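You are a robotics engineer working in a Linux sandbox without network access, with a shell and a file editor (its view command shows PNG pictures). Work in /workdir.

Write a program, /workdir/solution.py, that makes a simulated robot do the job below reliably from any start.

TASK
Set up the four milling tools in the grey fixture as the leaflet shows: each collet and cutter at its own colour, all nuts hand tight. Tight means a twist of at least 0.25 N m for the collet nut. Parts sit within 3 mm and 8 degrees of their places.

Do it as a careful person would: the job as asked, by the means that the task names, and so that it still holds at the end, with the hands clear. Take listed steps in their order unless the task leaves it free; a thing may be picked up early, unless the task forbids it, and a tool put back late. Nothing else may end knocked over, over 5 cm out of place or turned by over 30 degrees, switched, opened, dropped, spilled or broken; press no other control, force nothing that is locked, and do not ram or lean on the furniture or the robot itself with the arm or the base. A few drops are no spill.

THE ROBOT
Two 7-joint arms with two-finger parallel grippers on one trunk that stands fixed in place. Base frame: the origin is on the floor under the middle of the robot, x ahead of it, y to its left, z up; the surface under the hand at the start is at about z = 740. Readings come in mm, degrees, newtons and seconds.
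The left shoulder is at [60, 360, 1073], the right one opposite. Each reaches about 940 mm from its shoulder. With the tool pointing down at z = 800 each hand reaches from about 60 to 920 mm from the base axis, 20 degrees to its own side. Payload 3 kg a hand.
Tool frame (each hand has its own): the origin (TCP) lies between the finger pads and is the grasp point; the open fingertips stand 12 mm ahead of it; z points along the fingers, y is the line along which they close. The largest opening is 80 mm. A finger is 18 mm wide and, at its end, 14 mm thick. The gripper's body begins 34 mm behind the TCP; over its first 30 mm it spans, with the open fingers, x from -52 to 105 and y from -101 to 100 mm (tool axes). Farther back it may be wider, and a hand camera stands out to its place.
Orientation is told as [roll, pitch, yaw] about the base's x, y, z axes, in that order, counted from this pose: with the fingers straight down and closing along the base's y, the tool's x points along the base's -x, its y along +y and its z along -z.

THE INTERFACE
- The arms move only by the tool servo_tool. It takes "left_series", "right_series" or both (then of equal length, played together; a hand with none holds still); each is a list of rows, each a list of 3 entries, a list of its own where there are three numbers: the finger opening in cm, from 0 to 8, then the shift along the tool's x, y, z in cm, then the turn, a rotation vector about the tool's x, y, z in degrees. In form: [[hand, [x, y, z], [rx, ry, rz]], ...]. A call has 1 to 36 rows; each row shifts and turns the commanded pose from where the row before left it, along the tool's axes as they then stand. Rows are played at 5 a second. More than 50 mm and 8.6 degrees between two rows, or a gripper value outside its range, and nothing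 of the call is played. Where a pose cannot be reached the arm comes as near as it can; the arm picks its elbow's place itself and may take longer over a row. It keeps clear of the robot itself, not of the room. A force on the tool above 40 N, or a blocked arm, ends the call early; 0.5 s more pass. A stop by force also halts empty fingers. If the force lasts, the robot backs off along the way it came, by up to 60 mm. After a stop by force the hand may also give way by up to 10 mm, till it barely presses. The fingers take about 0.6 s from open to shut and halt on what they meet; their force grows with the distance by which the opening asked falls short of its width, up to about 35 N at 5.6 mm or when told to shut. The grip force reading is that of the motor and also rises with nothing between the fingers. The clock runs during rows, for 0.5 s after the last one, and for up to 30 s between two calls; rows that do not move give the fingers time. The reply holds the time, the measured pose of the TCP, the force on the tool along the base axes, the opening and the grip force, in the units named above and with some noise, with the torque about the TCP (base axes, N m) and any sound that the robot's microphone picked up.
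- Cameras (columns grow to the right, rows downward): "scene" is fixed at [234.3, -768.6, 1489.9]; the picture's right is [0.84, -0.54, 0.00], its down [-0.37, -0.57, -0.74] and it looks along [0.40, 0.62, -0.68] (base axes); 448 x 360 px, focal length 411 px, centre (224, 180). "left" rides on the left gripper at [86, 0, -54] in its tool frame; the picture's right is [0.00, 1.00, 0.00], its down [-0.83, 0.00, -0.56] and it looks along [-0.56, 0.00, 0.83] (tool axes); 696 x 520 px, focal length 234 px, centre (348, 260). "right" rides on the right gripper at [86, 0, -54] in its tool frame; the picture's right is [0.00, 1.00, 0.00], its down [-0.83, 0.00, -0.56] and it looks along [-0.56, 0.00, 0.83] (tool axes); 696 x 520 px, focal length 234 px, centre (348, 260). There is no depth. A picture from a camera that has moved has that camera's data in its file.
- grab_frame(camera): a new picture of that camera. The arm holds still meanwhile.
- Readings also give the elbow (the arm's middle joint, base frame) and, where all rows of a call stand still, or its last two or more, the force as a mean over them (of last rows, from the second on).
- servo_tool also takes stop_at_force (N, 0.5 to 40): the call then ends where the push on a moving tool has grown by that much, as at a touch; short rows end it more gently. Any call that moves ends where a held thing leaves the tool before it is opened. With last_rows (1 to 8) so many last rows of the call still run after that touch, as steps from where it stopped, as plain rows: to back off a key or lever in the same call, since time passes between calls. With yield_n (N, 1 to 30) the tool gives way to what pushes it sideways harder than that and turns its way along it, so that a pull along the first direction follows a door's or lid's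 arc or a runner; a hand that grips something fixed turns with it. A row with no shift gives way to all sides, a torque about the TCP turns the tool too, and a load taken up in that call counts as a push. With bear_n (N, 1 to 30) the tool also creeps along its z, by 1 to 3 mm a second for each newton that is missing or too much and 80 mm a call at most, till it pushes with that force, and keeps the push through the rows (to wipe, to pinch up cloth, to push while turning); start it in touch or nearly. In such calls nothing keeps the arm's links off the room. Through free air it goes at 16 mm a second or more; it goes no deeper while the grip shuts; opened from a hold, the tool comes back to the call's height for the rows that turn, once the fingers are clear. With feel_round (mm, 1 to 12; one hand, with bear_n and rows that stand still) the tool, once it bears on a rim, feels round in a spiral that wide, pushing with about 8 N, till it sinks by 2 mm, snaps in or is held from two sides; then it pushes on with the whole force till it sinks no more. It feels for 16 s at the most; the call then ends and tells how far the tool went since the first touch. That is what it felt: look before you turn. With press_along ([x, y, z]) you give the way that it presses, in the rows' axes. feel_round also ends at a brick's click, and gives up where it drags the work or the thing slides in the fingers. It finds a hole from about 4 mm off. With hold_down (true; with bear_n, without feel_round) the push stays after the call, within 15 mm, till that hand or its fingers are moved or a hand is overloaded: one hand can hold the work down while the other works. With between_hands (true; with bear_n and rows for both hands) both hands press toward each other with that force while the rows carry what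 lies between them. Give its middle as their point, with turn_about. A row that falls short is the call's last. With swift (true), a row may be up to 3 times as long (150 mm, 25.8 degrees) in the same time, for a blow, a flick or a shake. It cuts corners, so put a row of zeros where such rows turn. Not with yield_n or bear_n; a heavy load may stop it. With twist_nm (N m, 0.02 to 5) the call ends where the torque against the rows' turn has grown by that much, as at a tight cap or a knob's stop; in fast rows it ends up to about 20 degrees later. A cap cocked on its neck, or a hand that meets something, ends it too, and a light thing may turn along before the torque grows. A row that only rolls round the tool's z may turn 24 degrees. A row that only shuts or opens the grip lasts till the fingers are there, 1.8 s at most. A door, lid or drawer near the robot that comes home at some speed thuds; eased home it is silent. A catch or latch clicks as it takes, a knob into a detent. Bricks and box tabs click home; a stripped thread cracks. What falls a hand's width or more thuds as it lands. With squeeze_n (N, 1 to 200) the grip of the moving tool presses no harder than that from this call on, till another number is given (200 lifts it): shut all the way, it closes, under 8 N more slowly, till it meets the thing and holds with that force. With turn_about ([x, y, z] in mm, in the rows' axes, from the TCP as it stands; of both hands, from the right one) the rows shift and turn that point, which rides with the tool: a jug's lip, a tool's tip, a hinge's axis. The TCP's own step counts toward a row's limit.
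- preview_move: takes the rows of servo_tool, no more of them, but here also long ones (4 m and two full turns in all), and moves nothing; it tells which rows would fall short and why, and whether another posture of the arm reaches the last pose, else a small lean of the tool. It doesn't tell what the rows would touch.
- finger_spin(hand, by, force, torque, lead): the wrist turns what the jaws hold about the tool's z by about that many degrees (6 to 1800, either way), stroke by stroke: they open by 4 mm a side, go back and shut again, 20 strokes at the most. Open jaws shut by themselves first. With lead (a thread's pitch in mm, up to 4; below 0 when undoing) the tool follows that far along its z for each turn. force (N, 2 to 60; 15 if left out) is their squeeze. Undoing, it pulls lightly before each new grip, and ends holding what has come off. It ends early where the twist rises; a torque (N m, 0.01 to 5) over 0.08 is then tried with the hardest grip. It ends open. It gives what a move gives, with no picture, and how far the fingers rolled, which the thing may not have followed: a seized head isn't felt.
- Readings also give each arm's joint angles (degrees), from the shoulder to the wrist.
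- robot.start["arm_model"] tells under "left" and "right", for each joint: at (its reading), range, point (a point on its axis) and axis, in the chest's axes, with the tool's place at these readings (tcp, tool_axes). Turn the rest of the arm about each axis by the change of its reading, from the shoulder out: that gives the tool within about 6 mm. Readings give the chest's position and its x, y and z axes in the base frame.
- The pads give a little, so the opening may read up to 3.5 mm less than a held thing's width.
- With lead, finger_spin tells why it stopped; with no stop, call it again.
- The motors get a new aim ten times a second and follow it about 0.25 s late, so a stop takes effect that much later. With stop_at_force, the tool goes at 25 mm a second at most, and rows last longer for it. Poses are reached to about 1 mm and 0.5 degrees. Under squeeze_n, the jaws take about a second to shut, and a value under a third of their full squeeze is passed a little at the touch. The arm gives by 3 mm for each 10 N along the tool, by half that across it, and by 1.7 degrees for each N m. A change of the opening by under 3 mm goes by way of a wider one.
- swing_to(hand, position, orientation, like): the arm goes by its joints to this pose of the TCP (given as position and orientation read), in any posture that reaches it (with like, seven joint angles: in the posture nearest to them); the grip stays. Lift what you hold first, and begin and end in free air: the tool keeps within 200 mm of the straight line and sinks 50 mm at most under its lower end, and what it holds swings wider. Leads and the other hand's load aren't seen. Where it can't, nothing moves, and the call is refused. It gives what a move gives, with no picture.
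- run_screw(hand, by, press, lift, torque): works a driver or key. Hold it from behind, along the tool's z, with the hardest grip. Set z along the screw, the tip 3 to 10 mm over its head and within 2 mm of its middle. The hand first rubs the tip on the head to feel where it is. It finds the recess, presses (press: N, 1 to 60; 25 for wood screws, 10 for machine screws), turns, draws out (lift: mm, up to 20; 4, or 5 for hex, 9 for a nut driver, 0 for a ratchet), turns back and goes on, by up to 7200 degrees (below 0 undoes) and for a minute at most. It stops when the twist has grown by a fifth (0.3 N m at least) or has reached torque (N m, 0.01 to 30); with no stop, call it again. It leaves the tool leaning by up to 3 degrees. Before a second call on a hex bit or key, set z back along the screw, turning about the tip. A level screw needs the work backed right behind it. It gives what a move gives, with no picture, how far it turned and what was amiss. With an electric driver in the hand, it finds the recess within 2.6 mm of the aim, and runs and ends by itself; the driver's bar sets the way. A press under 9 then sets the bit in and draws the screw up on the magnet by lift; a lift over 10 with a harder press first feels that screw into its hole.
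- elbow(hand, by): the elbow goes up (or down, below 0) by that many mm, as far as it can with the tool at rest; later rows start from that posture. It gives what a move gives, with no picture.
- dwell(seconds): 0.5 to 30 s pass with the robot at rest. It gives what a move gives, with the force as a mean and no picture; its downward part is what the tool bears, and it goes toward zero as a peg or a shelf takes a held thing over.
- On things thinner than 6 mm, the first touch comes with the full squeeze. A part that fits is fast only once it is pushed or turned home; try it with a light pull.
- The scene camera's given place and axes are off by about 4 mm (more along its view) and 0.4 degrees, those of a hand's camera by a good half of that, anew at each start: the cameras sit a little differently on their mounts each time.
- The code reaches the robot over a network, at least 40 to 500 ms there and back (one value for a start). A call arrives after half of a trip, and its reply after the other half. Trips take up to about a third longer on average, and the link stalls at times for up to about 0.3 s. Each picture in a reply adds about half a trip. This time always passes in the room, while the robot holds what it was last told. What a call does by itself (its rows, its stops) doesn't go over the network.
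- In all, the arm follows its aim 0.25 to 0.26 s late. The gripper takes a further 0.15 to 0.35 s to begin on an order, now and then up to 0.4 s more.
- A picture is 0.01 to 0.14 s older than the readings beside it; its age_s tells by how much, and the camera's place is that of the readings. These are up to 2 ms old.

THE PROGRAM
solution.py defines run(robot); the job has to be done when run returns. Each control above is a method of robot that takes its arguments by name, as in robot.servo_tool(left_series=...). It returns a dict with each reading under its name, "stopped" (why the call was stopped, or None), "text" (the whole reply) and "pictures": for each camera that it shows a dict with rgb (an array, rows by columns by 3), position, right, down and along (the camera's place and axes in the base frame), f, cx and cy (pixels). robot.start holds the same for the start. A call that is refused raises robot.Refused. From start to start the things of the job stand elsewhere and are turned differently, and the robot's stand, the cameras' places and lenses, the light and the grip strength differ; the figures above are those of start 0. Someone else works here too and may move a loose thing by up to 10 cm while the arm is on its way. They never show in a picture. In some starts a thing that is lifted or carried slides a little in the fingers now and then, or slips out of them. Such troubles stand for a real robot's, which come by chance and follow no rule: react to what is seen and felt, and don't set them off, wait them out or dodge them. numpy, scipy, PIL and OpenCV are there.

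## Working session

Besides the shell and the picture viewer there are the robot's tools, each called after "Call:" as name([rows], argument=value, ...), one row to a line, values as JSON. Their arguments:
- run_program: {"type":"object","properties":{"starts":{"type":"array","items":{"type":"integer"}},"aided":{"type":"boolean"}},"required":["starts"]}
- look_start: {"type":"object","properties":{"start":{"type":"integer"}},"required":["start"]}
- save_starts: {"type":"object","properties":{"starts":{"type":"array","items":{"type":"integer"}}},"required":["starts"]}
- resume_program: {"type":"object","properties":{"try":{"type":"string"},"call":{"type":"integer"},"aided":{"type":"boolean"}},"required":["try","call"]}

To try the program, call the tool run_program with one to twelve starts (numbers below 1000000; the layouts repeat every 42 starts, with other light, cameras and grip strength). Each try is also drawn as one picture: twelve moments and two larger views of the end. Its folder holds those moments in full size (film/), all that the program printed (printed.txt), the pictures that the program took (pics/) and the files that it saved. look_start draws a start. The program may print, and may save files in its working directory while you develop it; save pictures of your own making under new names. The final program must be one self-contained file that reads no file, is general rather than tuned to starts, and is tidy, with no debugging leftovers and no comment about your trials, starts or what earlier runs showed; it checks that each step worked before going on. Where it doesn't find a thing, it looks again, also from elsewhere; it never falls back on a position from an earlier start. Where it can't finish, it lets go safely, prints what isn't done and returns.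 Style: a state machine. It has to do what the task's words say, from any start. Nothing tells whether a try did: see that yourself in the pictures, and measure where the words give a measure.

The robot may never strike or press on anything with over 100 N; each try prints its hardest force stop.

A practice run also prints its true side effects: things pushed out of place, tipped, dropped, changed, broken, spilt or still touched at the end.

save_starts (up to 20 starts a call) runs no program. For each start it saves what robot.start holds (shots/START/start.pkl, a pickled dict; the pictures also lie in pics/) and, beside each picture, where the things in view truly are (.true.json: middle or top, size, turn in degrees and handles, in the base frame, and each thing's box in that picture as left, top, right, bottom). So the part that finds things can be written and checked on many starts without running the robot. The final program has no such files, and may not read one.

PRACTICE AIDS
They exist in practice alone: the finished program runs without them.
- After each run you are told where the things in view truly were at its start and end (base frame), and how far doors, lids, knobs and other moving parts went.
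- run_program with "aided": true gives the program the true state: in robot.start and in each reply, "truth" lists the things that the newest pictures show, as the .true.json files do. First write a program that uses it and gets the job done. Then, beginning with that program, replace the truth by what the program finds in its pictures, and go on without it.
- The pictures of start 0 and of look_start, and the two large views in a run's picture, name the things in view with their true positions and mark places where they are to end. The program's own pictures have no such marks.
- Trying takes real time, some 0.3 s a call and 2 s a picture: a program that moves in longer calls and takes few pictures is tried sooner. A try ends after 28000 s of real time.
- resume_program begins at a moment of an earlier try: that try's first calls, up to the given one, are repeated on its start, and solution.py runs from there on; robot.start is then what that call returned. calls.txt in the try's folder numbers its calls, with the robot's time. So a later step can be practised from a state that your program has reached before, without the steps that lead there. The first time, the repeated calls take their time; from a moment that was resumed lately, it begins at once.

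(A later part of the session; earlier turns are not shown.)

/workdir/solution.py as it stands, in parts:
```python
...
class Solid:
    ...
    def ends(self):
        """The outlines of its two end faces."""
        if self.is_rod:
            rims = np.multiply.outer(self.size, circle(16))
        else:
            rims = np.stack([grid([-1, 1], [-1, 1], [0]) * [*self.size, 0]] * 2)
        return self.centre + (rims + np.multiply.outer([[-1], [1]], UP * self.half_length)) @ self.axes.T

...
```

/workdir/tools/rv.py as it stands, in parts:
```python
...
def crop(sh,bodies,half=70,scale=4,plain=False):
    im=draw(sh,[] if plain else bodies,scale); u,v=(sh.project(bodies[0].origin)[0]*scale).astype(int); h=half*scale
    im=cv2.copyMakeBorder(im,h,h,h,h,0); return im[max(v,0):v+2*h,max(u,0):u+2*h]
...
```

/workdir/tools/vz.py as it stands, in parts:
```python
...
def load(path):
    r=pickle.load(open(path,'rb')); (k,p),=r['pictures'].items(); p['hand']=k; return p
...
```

View /workdir/runs/038_start759560/film.png

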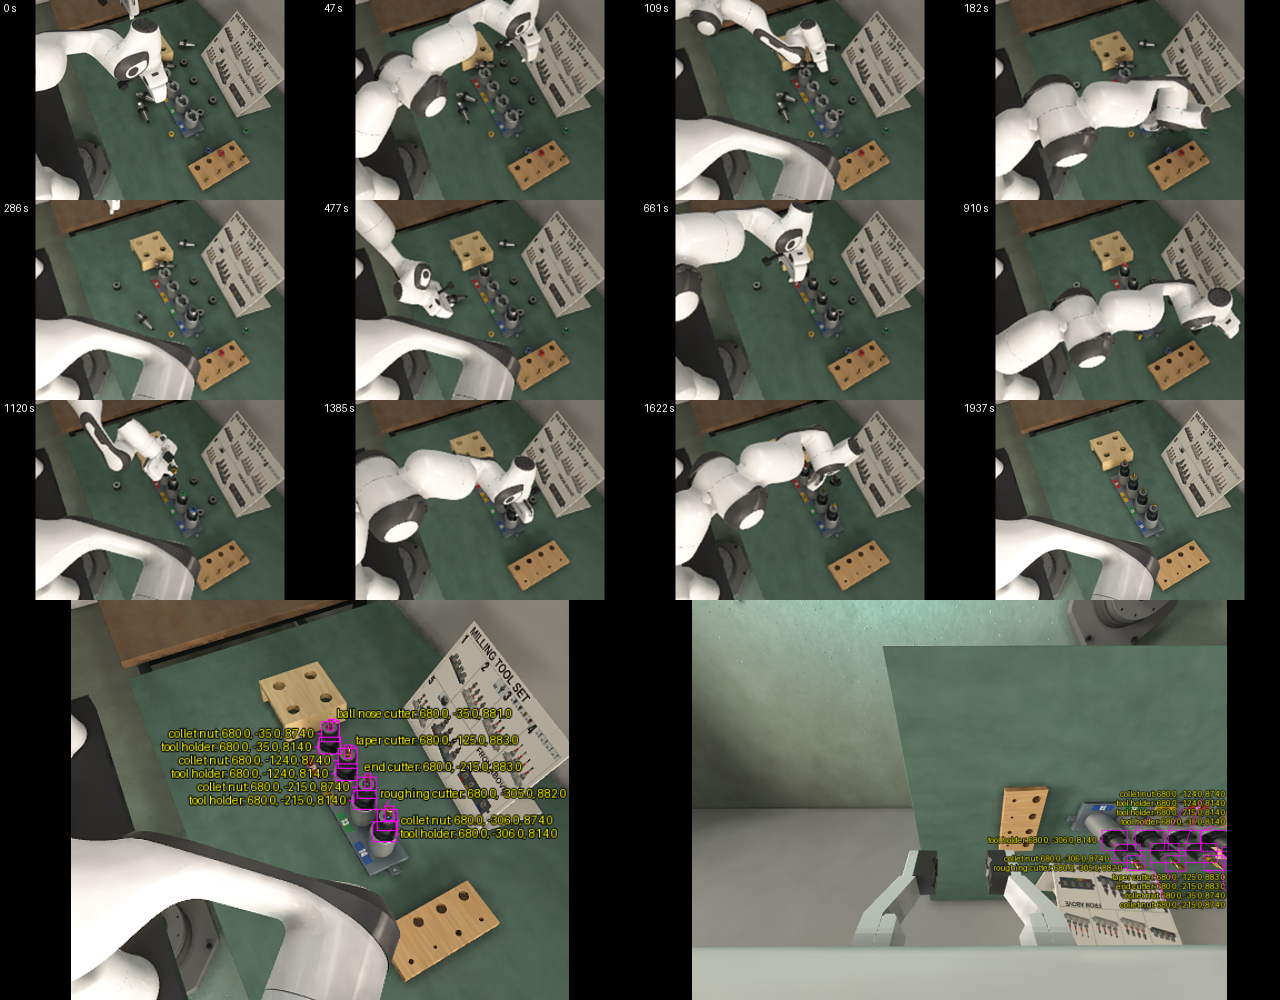

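```bash
cd /workdir; cmp solution.py tools/final_v2.py && echo same; ls runs/038_start759560 runs/038_start759560/film; tail -5 runs/038_start759560/calls.txt; ls runs/038_start759560/pics | tail -4
```

```text
same
runs/038_start759560:
calls.txt
film
film.png
pics
printed.txt
solution.py

runs/038_start759560/film:
00_0s.png
01_47s.png
02_109s.png
03_182s.png
04_286s.png
05_477s.png
06_661s.png
07_910s.png
08_1120s.png
09_1385s.png
10_1622s.png
11_1937s.png
998 1925.2 s servo_tool
999 1930.8 s servo_tool
1000 1932.2 s servo_tool
1001 1934.8 s swing_to
1002 1937.3 s swing_to
996_left.json
996_left.png
999_left.json
999_left.png
```

Call:
run_program(starts=[187784,362304,914322,370518,399188,860589])

```text
start 187784: the program ran to its end; ended at 1638 s after 823 calls; force stops 0; side effects: none; picture: runs/039_start187784/film.png
truly, at the start (base frame, mm): tool holder middle [602.0, 268.0, 804.0], turned -90.0 degrees; red collet middle [688.0, -303.0, 757.0], turned -146.0 degrees; ball nose cutter middle [549.0, -516.0, 779.0], turned -177.0 degrees; tool holder middle [401.0, 60.0, 763.0], turned -96.0 degrees; yellow collet middle [534.0, -349.0, 757.0], turned 134.0 degrees; taper cutter middle [668.0, -508.0, 781.0], turned -177.0 degrees; tool holder middle [543.0, 37.0, 763.0], turned -157.0 degrees; green collet middle [665.0, -448.0, 763.0], turned -177.0 degrees; end cutter middle [489.0, -519.0, 781.0], turned -177.0 degrees; tool holder middle [789.0, 138.0, 763.0], turned 80.0 degrees; blue collet middle [545.0, -456.0, 763.0], turned -177.0 degrees; roughing cutter middle [608.0, -512.0, 780.0], turned -177.0 degrees; collet nut middle [759.0, 18.0, 752.0], turned -85.0 degrees; collet nut middle [699.0, -82.0, 752.0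], turned -88.0 degrees; collet nut middle [797.0, -195.0, 752.0], turned 34.0 degrees; collet nut middle [653.0, -369.0, 752.0], turned -23.0 degrees
truly, at the end (base frame, mm): tool holder middle [630.0, 15.0, 814.0], turned 88.0 degrees; red collet middle [630.0, 15.0, 865.0], turned -142.0 degrees; ball nose cutter middle [630.0, 15.0, 881.0], turned -86.0 degrees; tool holder middle [630.0, -76.0, 814.0], turned 89.0 degrees; yellow collet middle [630.0, -76.0, 865.0], turned 133.0 degrees; taper cutter middle [630.0, -76.0, 883.0], turned -101.0 degrees; tool holder middle [630.0, -166.0, 814.0], turned 88.0 degrees; end cutter middle [630.0, -165.0, 883.0], turned -112.0 degrees; tool holder middle [630.0, -255.0, 814.0], turned 88.0 degrees; roughing cutter middle [630.0, -256.0, 882.0], turned -154.0 degrees; collet nut middle [630.0, 15.0, 874.0], turned -165.0 degrees; collet nut middle [630.0, -76.0, 874.0], turned -149.0 degrees; collet nut middle [630.0, -255.0, 874.0], turned 39.0 degrees; collet nut middle [630.0, -166.0, 874.0], turned -53.0 degrees
The tool holder is in place at the red socket.
The tool holder is in place at the yellow socket.
The tool holder is in place at the green socket.
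The tool holder is in place at the blue socket.
The yellow collet is in place at the yellow socket.
The blue collet is in place at the blue socket.
The green collet is in place at the green socket.
The red collet is in place at the red socket.
The yellow cutter is in place at the yellow socket.
The blue cutter is in place at the blue socket.
The red cutter is in place at the red socket.
The green cutter is in place at the green socket.
The collet nut is in place at the blue socket.
The collet nut is in place at the green socket.
The collet nut is in place at the red socket.
The collet nut is in place at the yellow socket.
Done at the red socket: the nut withstood a twist of 0.28 N m.
Done at the yellow socket: the nut withstood a twist of 0.28 N m.
Done at the green socket: the nut withstood a twist of 0.28 N m.
Done at the blue socket: the nut withstood a twist of 0.28 N m.

start 362304: the program ran to its end; ended at 1792 s after 927 calls; force stops 0; side effects: none; picture: runs/039_start362304/film.png
truly, at the start (base frame, mm): tool holder middle [428.0, 190.0, 763.0], turned -51.0 degrees; red collet middle [670.0, -400.0, 763.0], turned -160.0 degrees; ball nose cutter middle [634.0, -477.0, 779.0], turned -160.0 degrees; tool holder middle [827.0, 244.0, 763.0], turned -114.0 degrees; yellow collet middle [605.0, -273.0, 757.0], turned 150.0 degrees; taper cutter middle [747.0, -436.0, 781.0], turned -160.0 degrees; tool holder middle [698.0, 319.0, 804.0], turned 0.0 degrees; green collet middle [735.0, -256.0, 757.0], turned -146.0 degrees; end cutter middle [578.0, -498.0, 781.0], turned -160.0 degrees; tool holder middle [586.0, 150.0, 763.0], turned -108.0 degrees; blue collet middle [555.0, -238.0, 757.0], turned -164.0 degrees; roughing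 cutter middle [691.0, -456.0, 780.0], turned -160.0 degrees; collet nut middle [792.0, 49.0, 752.0], turned 52.0 degrees; collet nut middle [752.0, -29.0, 752.0], turned -170.0 degrees; collet nut middle [769.0, -110.0, 752.0], turned 59.0 degrees; collet nut middle [760.0, -194.0, 752.0], turned 149.0 degrees
truly, at the end (base frame, mm): tool holder middle [630.0, -206.0, 814.0], turned 88.0 degrees; red collet middle [630.0, 65.0, 865.0], turned -45.0 degrees; ball nose cutter middle [630.0, 65.0, 881.0], turned -68.0 degrees; tool holder middle [630.0, -115.0, 814.0], turned 89.0 degrees; yellow collet middle [630.0, -26.0, 865.0], turned -156.0 degrees; taper cutter middle [630.0, -26.0, 883.0], turned -113.0 degrees; tool holder middle [630.0, 65.0, 814.0], turned -92.0 degrees; end cutter middle [630.0, -115.0, 883.0], turned -89.0 degrees; tool holder middle [630.0, -26.0, 814.0], turned -91.0 degrees; roughing cutter middle [629.0, -206.0, 882.0], turned -116.0 degrees; collet nut middle [630.0, 65.0, 874.0], turned -39.0 degrees; collet nut middle [630.0, -26.0, 874.0], turned -179.0 degrees; collet nut middle [630.0, -206.0, 874.0], turned 48.0 degrees; collet nut middle [630.0, -115.0, 874.0], turned 122.0 degrees
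The tool holder is in place at the red socket.
The tool holder is in place at the blue socket.
Setback in pick: the tool holder has slipped out of the hand
The tool holder is in place at the green socket.
The tool holder is in place at the yellow socket.
The green collet is in place at the green socket.
The red collet is in place at the red socket.
Setback in pick: the blue collet has slipped out of the hand
The blue collet is in place at the blue socket.
The yellow collet is in place at the yellow socket.
The green cutter is in place at the green socket.
The yellow cutter is in place at the yellow socket.
The blue cutter is in place at the blue socket.
The red cutter is in place at the red socket.
The collet nut is in place at the blue socket.
The collet nut is in place at the green socket.
The collet nut is in place at the yellow socket.
The collet nut is in place at the red socket.
Done at the red socket: the nut withstood a twist of 0.28 N m.
Done at the yellow socket: the nut withstood a twist of 0.28 N m.
Done at the green socket: the nut withstood a twist of 0.28 N m.
Done at the blue socket: the nut withstood a twist of 0.28 N m.

start 914322: the program ran to its end; ended at 1499 s after 648 calls; force stops 0; side effects: none; picture: runs/039_start914322/film.png
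truly, at the start (base frame, mm): tool holder middle [408.0, 215.0, 763.0], turned 125.0 degrees; red collet middle [711.0, -464.0, 763.0], turned 161.0 degrees; ball nose cutter middle [635.0, -501.0, 779.0], turned 161.0 degrees; tool holder middle [833.0, 9.0, 761.0], turned 92.0 degrees; yellow collet middle [365.0, -279.0, 757.0], turned 28.0 degrees; taper cutter middle [749.0, -540.0, 781.0], turned 161.0 degrees; tool holder middle [738.0, -26.0, 762.0], turned -122.0 degrees; green collet middle [835.0, -309.0, 757.0], turned -178.0 degrees; end cutter middle [578.0, -482.0, 781.0], turned 161.0 degrees; tool holder middle [539.0, -13.0, 765.0], turned -38.0 degrees; blue collet middle [724.0, -355.0, 757.0], turned 98.0 degrees; roughing cutter middle [692.0, -521.0, 780.0], turned 161.0 degrees; collet nut middle [813.0, 131.0, 752.0], turned 155.0 degrees; collet nut middle [700.0, -209.0, 752.0], turned -55.0 degrees; collet nut middle [808.0, -178.0, 752.0], turned 106.0 degrees; collet nut middle [740.0, -280.0, 752.0], turned -82.0 degrees
truly, at the end (base frame, mm): tool holder middle [630.0, -166.0, 814.0], turned -92.0 degrees; red collet middle [630.0, 15.0, 865.0], turned 162.0 degrees; ball nose cutter middle [630.0, 15.0, 881.0], turned -122.0 degrees; tool holder middle [630.0, -76.0, 814.0], turned -92.0 degrees; yellow collet middle [631.0, -76.0, 865.0], turned 71.0 degrees; taper cutter middle [631.0, -76.0, 883.0], turned -119.0 degrees; tool holder middle [630.0, -256.0, 814.0], turned -92.0 degrees; end cutter middle [630.0, -166.0, 883.0], turned -152.0 degrees; tool holder middle [630.0, 15.0, 814.0], turned -91.0 degrees; roughing cutter middle [630.0, -256.0, 882.0], turned -160.0 degrees; collet nut middle [630.0, 15.0, 874.0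], turned 164.0 degrees; collet nut middle [630.0, -76.0, 874.0], turned -46.0 degrees; collet nut middle [630.0, -256.0, 874.0], turned 130.0 degrees; collet nut middle [630.0, -166.0, 874.0], turned -118.0 degrees; riser pin middle [638.0, 903.0, 780.0], turned -180.0 degrees
The tool holder is in place at the red socket.
Setback in insert: the left arm was stopped: stopped in row 1 (left hand): the held thing left the tool; the commanded pose is now the measured one
The tool holder is in place at the yellow socket.
The tool holder is in place at the blue socket.
The tool holder is in place at the green socket.
The yellow collet is in place at the yellow socket.
The green collet is in place at the green socket.
The blue collet is in place at the blue socket.
The red collet is in place at the red socket.
The green cutter is in place at the green socket.
The red cutter is in place at the red socket.
The yellow cutter is in place at the yellow socket.
The blue cutter is in place at the blue socket.
The collet nut is in place at the blue socket.
The collet nut is in place at the green socket.
The collet nut is in place at the red socket.
The collet nut is in place at the yellow socket.
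Done at the red socket: the nut withstood a twist of 0.28 N m.
Done at the yellow socket: the nut withstood a twist of 0.28 N m.
Done at the green socket: the nut withstood a twist of 0.28 N m.
Done at the blue socket: the nut withstood a twist of 0.28 N m.

start 370518: the program ran to its end; ended at 1761 s after 810 calls; force stops 0; side effects: none; picture: runs/039_start370518/film.png
truly, at the start (base frame, mm): tool holder middle [447.0, 0.0, 763.0], turned -12.0 degrees; red collet middle [548.0, -206.0, 757.0], turned -145.0 degrees; ball nose cutter middle [660.0, -508.0, 779.0], turned -178.0 degrees; tool holder middle [811.0, -62.0, 763.0], turned 150.0 degrees; yellow collet middle [535.0, -309.0, 757.0], turned -146.0 degrees; taper cutter middle [780.0, -504.0, 781.0], turned -178.0 degrees; tool holder middle [826.0, 239.0, 763.0], turned -172.0 degrees; green collet middle [805.0, -259.0, 757.0], turned 146.0 degrees; end cutter middle [600.0, -510.0, 781.0], turned -178.0 degrees; tool holder middle [805.0, 76.0, 763.0], turned 5.0 degrees; blue collet middle [658.0, -448.0, 763.0], turned -178.0 degrees; roughing cutter middle [720.0, -506.0, 780.0], turned -178.0 degrees; collet nut middle [706.0, 87.0, 752.0], turned 70.0 degrees; collet nut middle [707.0, -104.0, 752.0], turned 50.0 degrees; collet nut middle [733.0, -214.0, 752.0], turned -30.0 degrees; collet nut middle [726.0, -288.0, 752.0], turned -172.0 degrees
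truly, at the end (base frame, mm): tool holder middle [630.0, 15.0, 814.0], turned 88.0 degrees; ball nose cutter middle [631.0, 16.0, 881.0], turned -85.0 degrees; tool holder middle [630.0, -165.0, 814.0], turned 88.0 degrees; taper cutter middle [630.0, -75.0, 883.0], turned -109.0 degrees; tool holder middle [630.0, -75.0, 814.0], turned 88.0 degrees; green collet middle [630.0, -165.0, 865.0], turned 117.0 degrees; end cutter middle [630.0, -166.0, 883.0], turned -121.0 degrees; tool holder middle [630.0, -256.0, 814.0], turned 88.0 degrees; roughing cutter middle [630.0, -255.0, 882.0], turned -180.0 degrees; collet nut middle [630.0, -256.0, 874.0], turned 27.0 degrees; collet nut middle [630.0, 15.0, 874.0], turned 44.0 degrees; collet nut middle [630.0, -75.0, 874.0], turned -3.0 degrees; collet nut middle [630.0, -165.0, 874.0], turned 177.0 degrees
The tool holder is in place at the red socket.
Setback in insert: the left arm was stopped: stopped in row 1 (left hand): the held thing left the tool; the commanded pose is now the measured one
The tool holder is in place at the yellow socket.
The tool holder is in place at the blue socket.
The tool holder is in place at the green socket.
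The green collet is in place at the green socket.
The yellow collet is in place at the yellow socket.
Setback in pick: the red collet is not between the fingers
The blue collet is in place at the blue socket.
The red collet is in place at the red socket.
The yellow cutter is in place at the yellow socket.
The blue cutter is in place at the blue socket.
The red cutter is in place at the red socket.
The green cutter is in place at the green socket.
The collet nut is in place at the blue socket.
The collet nut is in place at the green socket.
The collet nut is in place at the yellow socket.
The collet nut is in place at the red socket.
Done at the red socket: the nut withstood a twist of 0.28 N m.
Done at the yellow socket: the nut withstood a twist of 0.28 N m.
Done at the green socket: the nut withstood a twist of 0.28 N m.
Done at the blue socket: the nut withstood a twist of 0.28 N m.

start 399188: the program ran to its end; ended at 1688 s after 813 calls; force stops 0; side effects: none; picture: runs/039_start399188/film.png
truly, at the start (base frame, mm): tool holder middle [495.0, 224.0, 763.0], turned 97.0 degrees; red collet middle [726.0, -344.0, 763.0], turned 171.0 degrees; ball nose cutter middle [657.0, -394.0, 779.0], turned 171.0 degrees; tool holder middle [551.0, 160.0, 763.0], turned -134.0 degrees; yellow collet middle [447.0, -348.0, 757.0], turned -161.0 degrees; taper cutter middle [775.0, -413.0, 781.0], turned 171.0 degrees; tool holder middle [814.0, 326.0, 763.0], turned 50.0 degrees; green collet middle [785.0, -353.0, 763.0], turned 171.0 degrees; end cutter middle [598.0, -384.0, 781.0], turned 171.0 degrees; tool holder middle [385.0, 214.0, 763.0], turned 125.0 degrees; blue collet middle [666.0, -334.0, 763.0], turned 171.0 degrees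; roughing cutter middle [716.0, -403.0, 780.0], turned 171.0 degrees; collet nut middle [698.0, 156.0, 752.0], turned 99.0 degrees; collet nut middle [804.0, -15.0, 752.0], turned -103.0 degrees; collet nut middle [779.0, -94.0, 752.0], turned 130.0 degrees; collet nut middle [692.0, -247.0, 752.0], turned -85.0 degrees
truly, at the end (base frame, mm): tool holder middle [630.0, -65.0, 814.0], turned 88.0 degrees; red collet middle [630.0, 115.0, 865.0], turned 168.0 degrees; ball nose cutter middle [630.0, 115.0, 881.0], turned -107.0 degrees; tool holder middle [630.0, -155.0, 814.0], turned 88.0 degrees; yellow collet middle [630.0, 24.0, 865.0], turned -167.0 degrees; taper cutter middle [630.0, 24.0, 883.0], turned -121.0 degrees; tool holder middle [630.0, 25.0, 814.0], turned 89.0 degrees; end cutter middle [630.0, -65.0, 883.0], turned -141.0 degrees; tool holder middle [630.0, 115.0, 814.0], turned 89.0 degrees; roughing cutter middle [630.0, -156.0, 882.0], turned -149.0 degrees; collet nut middle [630.0, 115.0, 874.0], turned 61.0 degrees; collet nut middle [630.0, -155.0, 874.0], turned -134.0 degrees; collet nut middle [630.0, 25.0, 874.0], turned 117.0 degrees; collet nut middle [630.0, -65.0, 874.0], turned -98.0 degrees
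The tool holder is in place at the blue socket.
The tool holder is in place at the red socket.
The tool holder is in place at the yellow socket.
Setback in pick: the right arm was stopped: stopped in row 5 (right hand): the held thing left the tool; the commanded pose is now the measured one
The tool holder is in place at the green socket.
The yellow collet is in place at the yellow socket.
The blue collet is in place at the blue socket.
The green collet is in place at the green socket.
The red collet is in place at the red socket.
The green cutter is in place at the green socket.
The yellow cutter is in place at the yellow socket.
The blue cutter is in place at the blue socket.
The red cutter is in place at the red socket.
The collet nut is in place at the blue socket.
The collet nut is in place at the green socket.
The collet nut is in place at the yellow socket.
The collet nut is in place at the red socket.
Done at the red socket: the nut withstood a twist of 0.28 N m.
Done at the yellow socket: the nut withstood a twist of 0.28 N m.
Done at the green socket: the nut withstood a twist of 0.28 N m.
Done at the blue socket: the nut withstood a twist of 0.28 N m.

start 860589: the program ran to its end; ended at 2055 s after 1131 calls; force stops 0; side effects: none; picture: runs/039_start860589/film.png
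truly, at the start (base frame, mm): tool holder middle [465.0, 35.0, 763.0], turned 119.0 degrees; red collet middle [789.0, -284.0, 757.0], turned 44.0 degrees; ball nose cutter middle [527.0, -512.0, 779.0], turned -166.0 degrees; tool holder middle [727.0, -36.0, 763.0], turned -48.0 degrees; yellow collet middle [526.0, -227.0, 757.0], turned 160.0 degrees; taper cutter middle [643.0, -483.0, 781.0], turned -166.0 degrees; tool holder middle [821.0, 230.0, 763.0], turned 115.0 degrees; green collet middle [748.0, -409.0, 757.0], turned -60.0 degrees; end cutter middle [469.0, -527.0, 781.0], turned -166.0 degrees; tool holder middle [703.0, 80.0, 763.0], turned 162.0 degrees; blue collet middle [512.0, -454.0, 763.0], turned -166.0 degrees; roughing cutter middle [585.0, -498.0, 780.0], turned -166.0 degrees; collet nut middle [799.0, 71.0, 752.0], turned -46.0 degrees; collet nut middle [807.0, -68.0, 752.0], turned -150.0 degrees; collet nut middle [826.0, -187.0, 752.0], turned 109.0 degrees; collet nut middle [728.0, -183.0, 752.0], turned 134.0 degrees
truly, at the end (base frame, mm): tool holder middle [630.0, -256.0, 814.0], turned 88.0 degrees; red collet middle [630.0, 15.0, 865.0], turned 89.0 degrees; ball nose cutter middle [630.0, 15.0, 881.0], turned -63.0 degrees; tool holder middle [630.0, -165.0, 814.0], turned 89.0 degrees; yellow collet middle [631.0, -75.0, 865.0], turned 179.0 degrees; taper cutter middle [630.0, -75.0, 883.0], turned -93.0 degrees; tool holder middle [630.0, -75.0, 814.0], turned 89.0 degrees; end cutter middle [630.0, -165.0, 883.0], turned -127.0 degrees; tool holder middle [630.0, 15.0, 814.0], turned 89.0 degrees; roughing cutter middle [630.0, -256.0, 882.0], turned -122.0 degrees; collet nut middle [630.0, 15.0, 874.0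], turned -118.0 degrees; collet nut middle [630.0, -75.0, 874.0], turned -119.0 degrees; collet nut middle [630.0, -256.0, 874.0], turned 77.0 degrees; collet nut middle [630.0, -165.0, 874.0], turned 112.0 degrees; riser pin middle [638.0, 903.0, 780.0], turned 180.0 degrees; collet block middle [549.0, -476.0, 750.0], turned -76.0 degrees
The tool holder is in place at the blue socket.
Setback in pick: the tool holder is no longer where it was
The tool holder is in place at the green socket.
The tool holder is in place at the yellow socket.
The tool holder is in place at the red socket.
The yellow collet is in place at the yellow socket.
The red collet is in place at the red socket.
The green collet is in place at the green socket.
The blue collet is in place at the blue socket.
The yellow cutter is in place at the yellow socket.
The blue cutter is in place at the blue socket.
The red cutter is in place at the red socket.
The green cutter is in place at the green socket.
The collet nut is in place at the blue socket.
The collet nut is in place at the green socket.
The collet nut is in place at the red socket.
The collet nut is in place at the yellow socket.
Done at the red socket: the nut withstood a twist of 0.28 N m.
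Done at the yellow socket: the nut withstood a twist of 0.28 N m.
Done at the green socket: the nut withstood a twist of 0.28 N m.
Done at the blue socket: the nut withstood a twist of 0.28 N m.
```

```bash
cd /workdir; cmp solution.py tools/final_v2.py && echo same; python3 - <<'E'
import glob, json, os, numpy as np
from PIL import Image, ImageDraw
runs=sorted(glob.glob('runs/038_*'))+sorted(glob.glob('runs/039_*'))
W,H=256,300
M=Image.new('RGB',(W*5,H*2))
for i,r in enumerate(runs):
    assert open(r+'/solution.py').read()==open('solution.py').read()
    f=sorted(glob.glob(r+'/film/11_*'))[0]; im=Image.open(f).convert('RGB'); w,h=im.size
    im=im.crop((int(w*.28),int(h*.06),int(w*.90),int(h*.96))).resize((W,H),Image.LANCZOS)
    ImageDraw.Draw(im).text((3,3),r.split('start')[1],fill='yellow'); M.paste(im,(W*(i%5),H*(i//5)))
M.save('viz/ends.png'); print(w,h)
r=runs[0]; p=sorted(glob.glob(r+'/pics/*_right.json')); print(len(p), open(p[-1]).read()[:600])
E
```

```text
same
640 400
56 {"position": [726.1, -151.5, 975.7], "right": [0.3422, -0.9396, -0.0078], "down": [-0.4102, -0.1569, 0.8984], "along": [-0.8453, -0.3042, -0.4391], "f": 233.7, "cx": 348.0, "cy": 260.0, "age_s": 0.097}
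```

View /workdir/viz/ends.png

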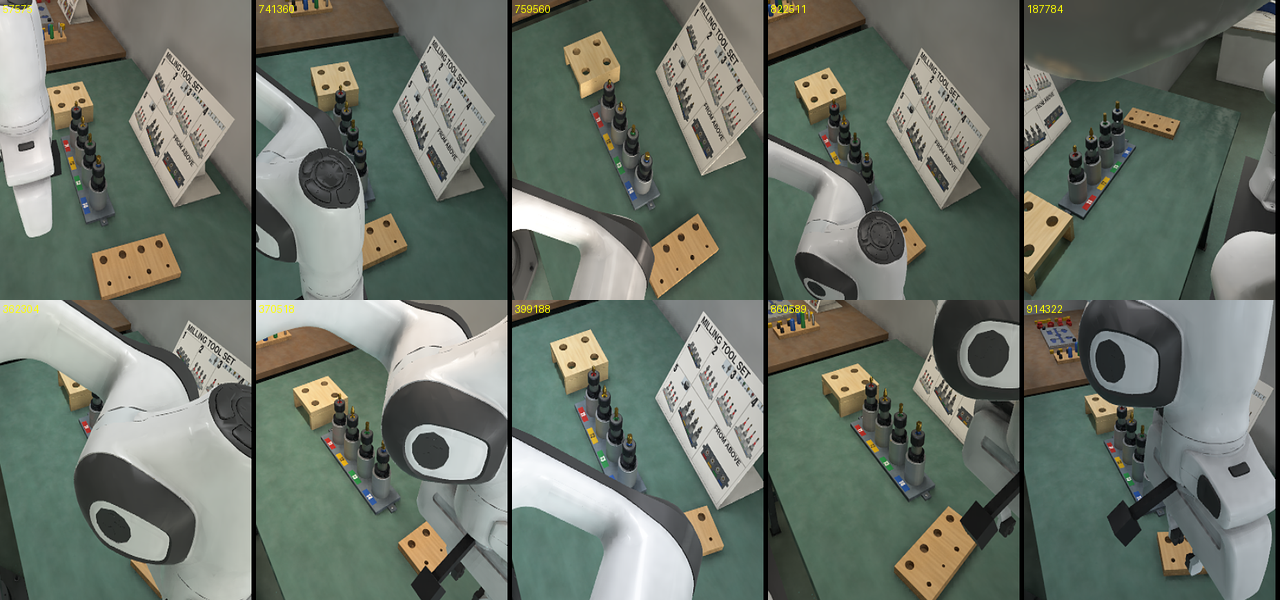

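```bash
cd /workdir; python3 - <<'E'
import glob, json, numpy as np
from PIL import Image, ImageDraw
red={'57575':(630,-185),'741360':(630,115),'822511':(680,65),'759560':(680,-35),'187784':(630,15),'362304':(630,65),'914322':(630,15),'370518':(630,15),'399188':(630,115),'860589':(630,15)}
runs=sorted(glob.glob('runs/038_*'))+sorted(glob.glob('runs/039_*'))
C=120; M=Image.new('RGB',(C*8+20,C*5),'white')
a=np.linspace(0,2*np.pi,16,endpoint=False); ring=np.c_[10*np.cos(a),10*np.sin(a),0*a]
for i,r in enumerate(runs):
    s=r.split('start')[1]; x,y=red[s]; best=[(-1,None)]*4
    for j in glob.glob(r+'/pics/*_left.json')+glob.glob(r+'/pics/*_right.json'):
        c=json.load(open(j)); A=np.array([c['right'],c['down'],c['along']]); im=None
        for k in range(4):
            v=(np.array([x,y-90.4*k,882])+ring-c['position'])@A.T
            if v[:,2].min()<40 or np.linalg.norm(v[0])>190: continue
            p=np.array([c['cx'],c['cy']])+c['f']*v[:,:2]/v[:,2:]
            if p.min()<30 or p[:,0].max()>666 or p[:,1].max()>420: continue
            if im is None: im=Image.open(j[:-4]+'png').convert('RGB'); px=np.asarray(im).astype(float)
            sat=np.ptp(px[p[:,1].astype(int),p[:,0].astype(int)],axis=1).mean()
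            if sat>best[k][0]:
                m=p.mean(0); h=c['f']*36/v[:,2].mean(); best[k]=(sat,im.crop((m[0]-h,m[1]-h,m[0]+h,m[1]+h)).resize((C,C),Image.LANCZOS))
    for k,(sat,im) in enumerate(best):
        if im: ImageDraw.Draw(im).text((2,2),s+' '+'RYGB'[k],fill='white'); M.paste(im,((i%2)*(4*C+20)+k*C,(i//2)*C))
M.save('viz/collets.png')
E
grep -c . runs/03[89]_*/printed.txt | head -0; grep -h "Setback\|Not done\|No part" runs/03[89]_*/printed.txt | cut -c1-130 | sort | uniq -c; grep -c "withstood" runs/03[89]_*/printed.txt
```

```text
      2 Setback in insert: the left arm was stopped: stopped in row 1 (left hand): the held thing left the tool; the commanded pose is now
      2 Setback in insert: the right arm was stopped: stopped (right hand): the held thing left the tool; the commanded pose is now the me
      1 Setback in pick: the blue collet has slipped out of the hand
      1 Setback in pick: the red collet is not between the fingers
      1 Setback in pick: the right arm was stopped: stopped in row 5 (right hand): the held thing left the tool; the commanded pose is now
      1 Setback in pick: the tool holder has slipped out of the hand
      2 Setback in pick: the tool holder is no longer where it was
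runs/038_start57575/printed.txt:4
runs/038_start741360/printed.txt:4
runs/038_start759560/printed.txt:4
runs/038_start822511/printed.txt:4
runs/039_start187784/printed.txt:4
runs/039_start362304/printed.txt:4
runs/039_start370518/printed.txt:4
runs/039_start399188/printed.txt:4
runs/039_start860589/printed.txt:4
runs/039_start914322/printed.txt:4
```

View /workdir/viz/collets.png

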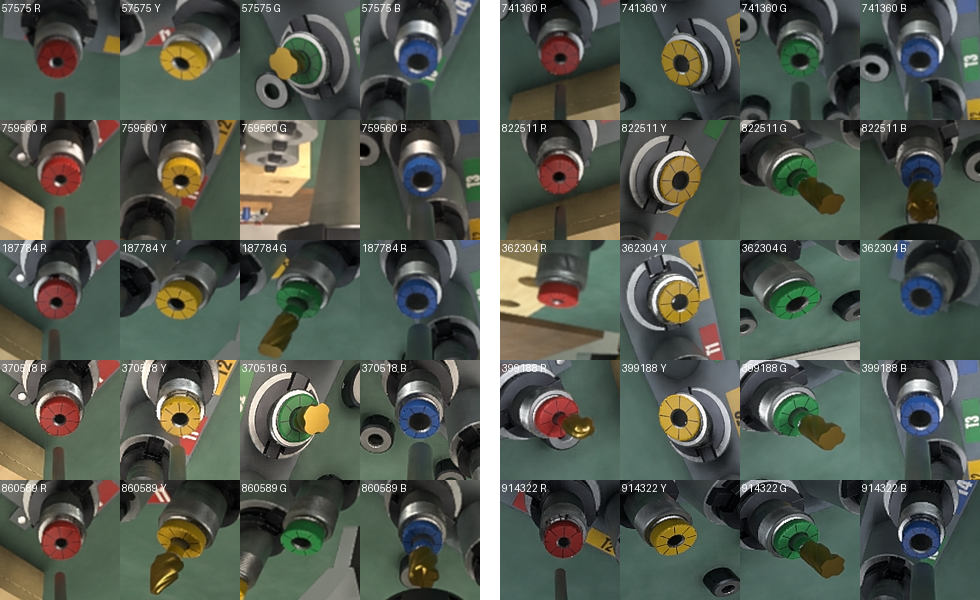

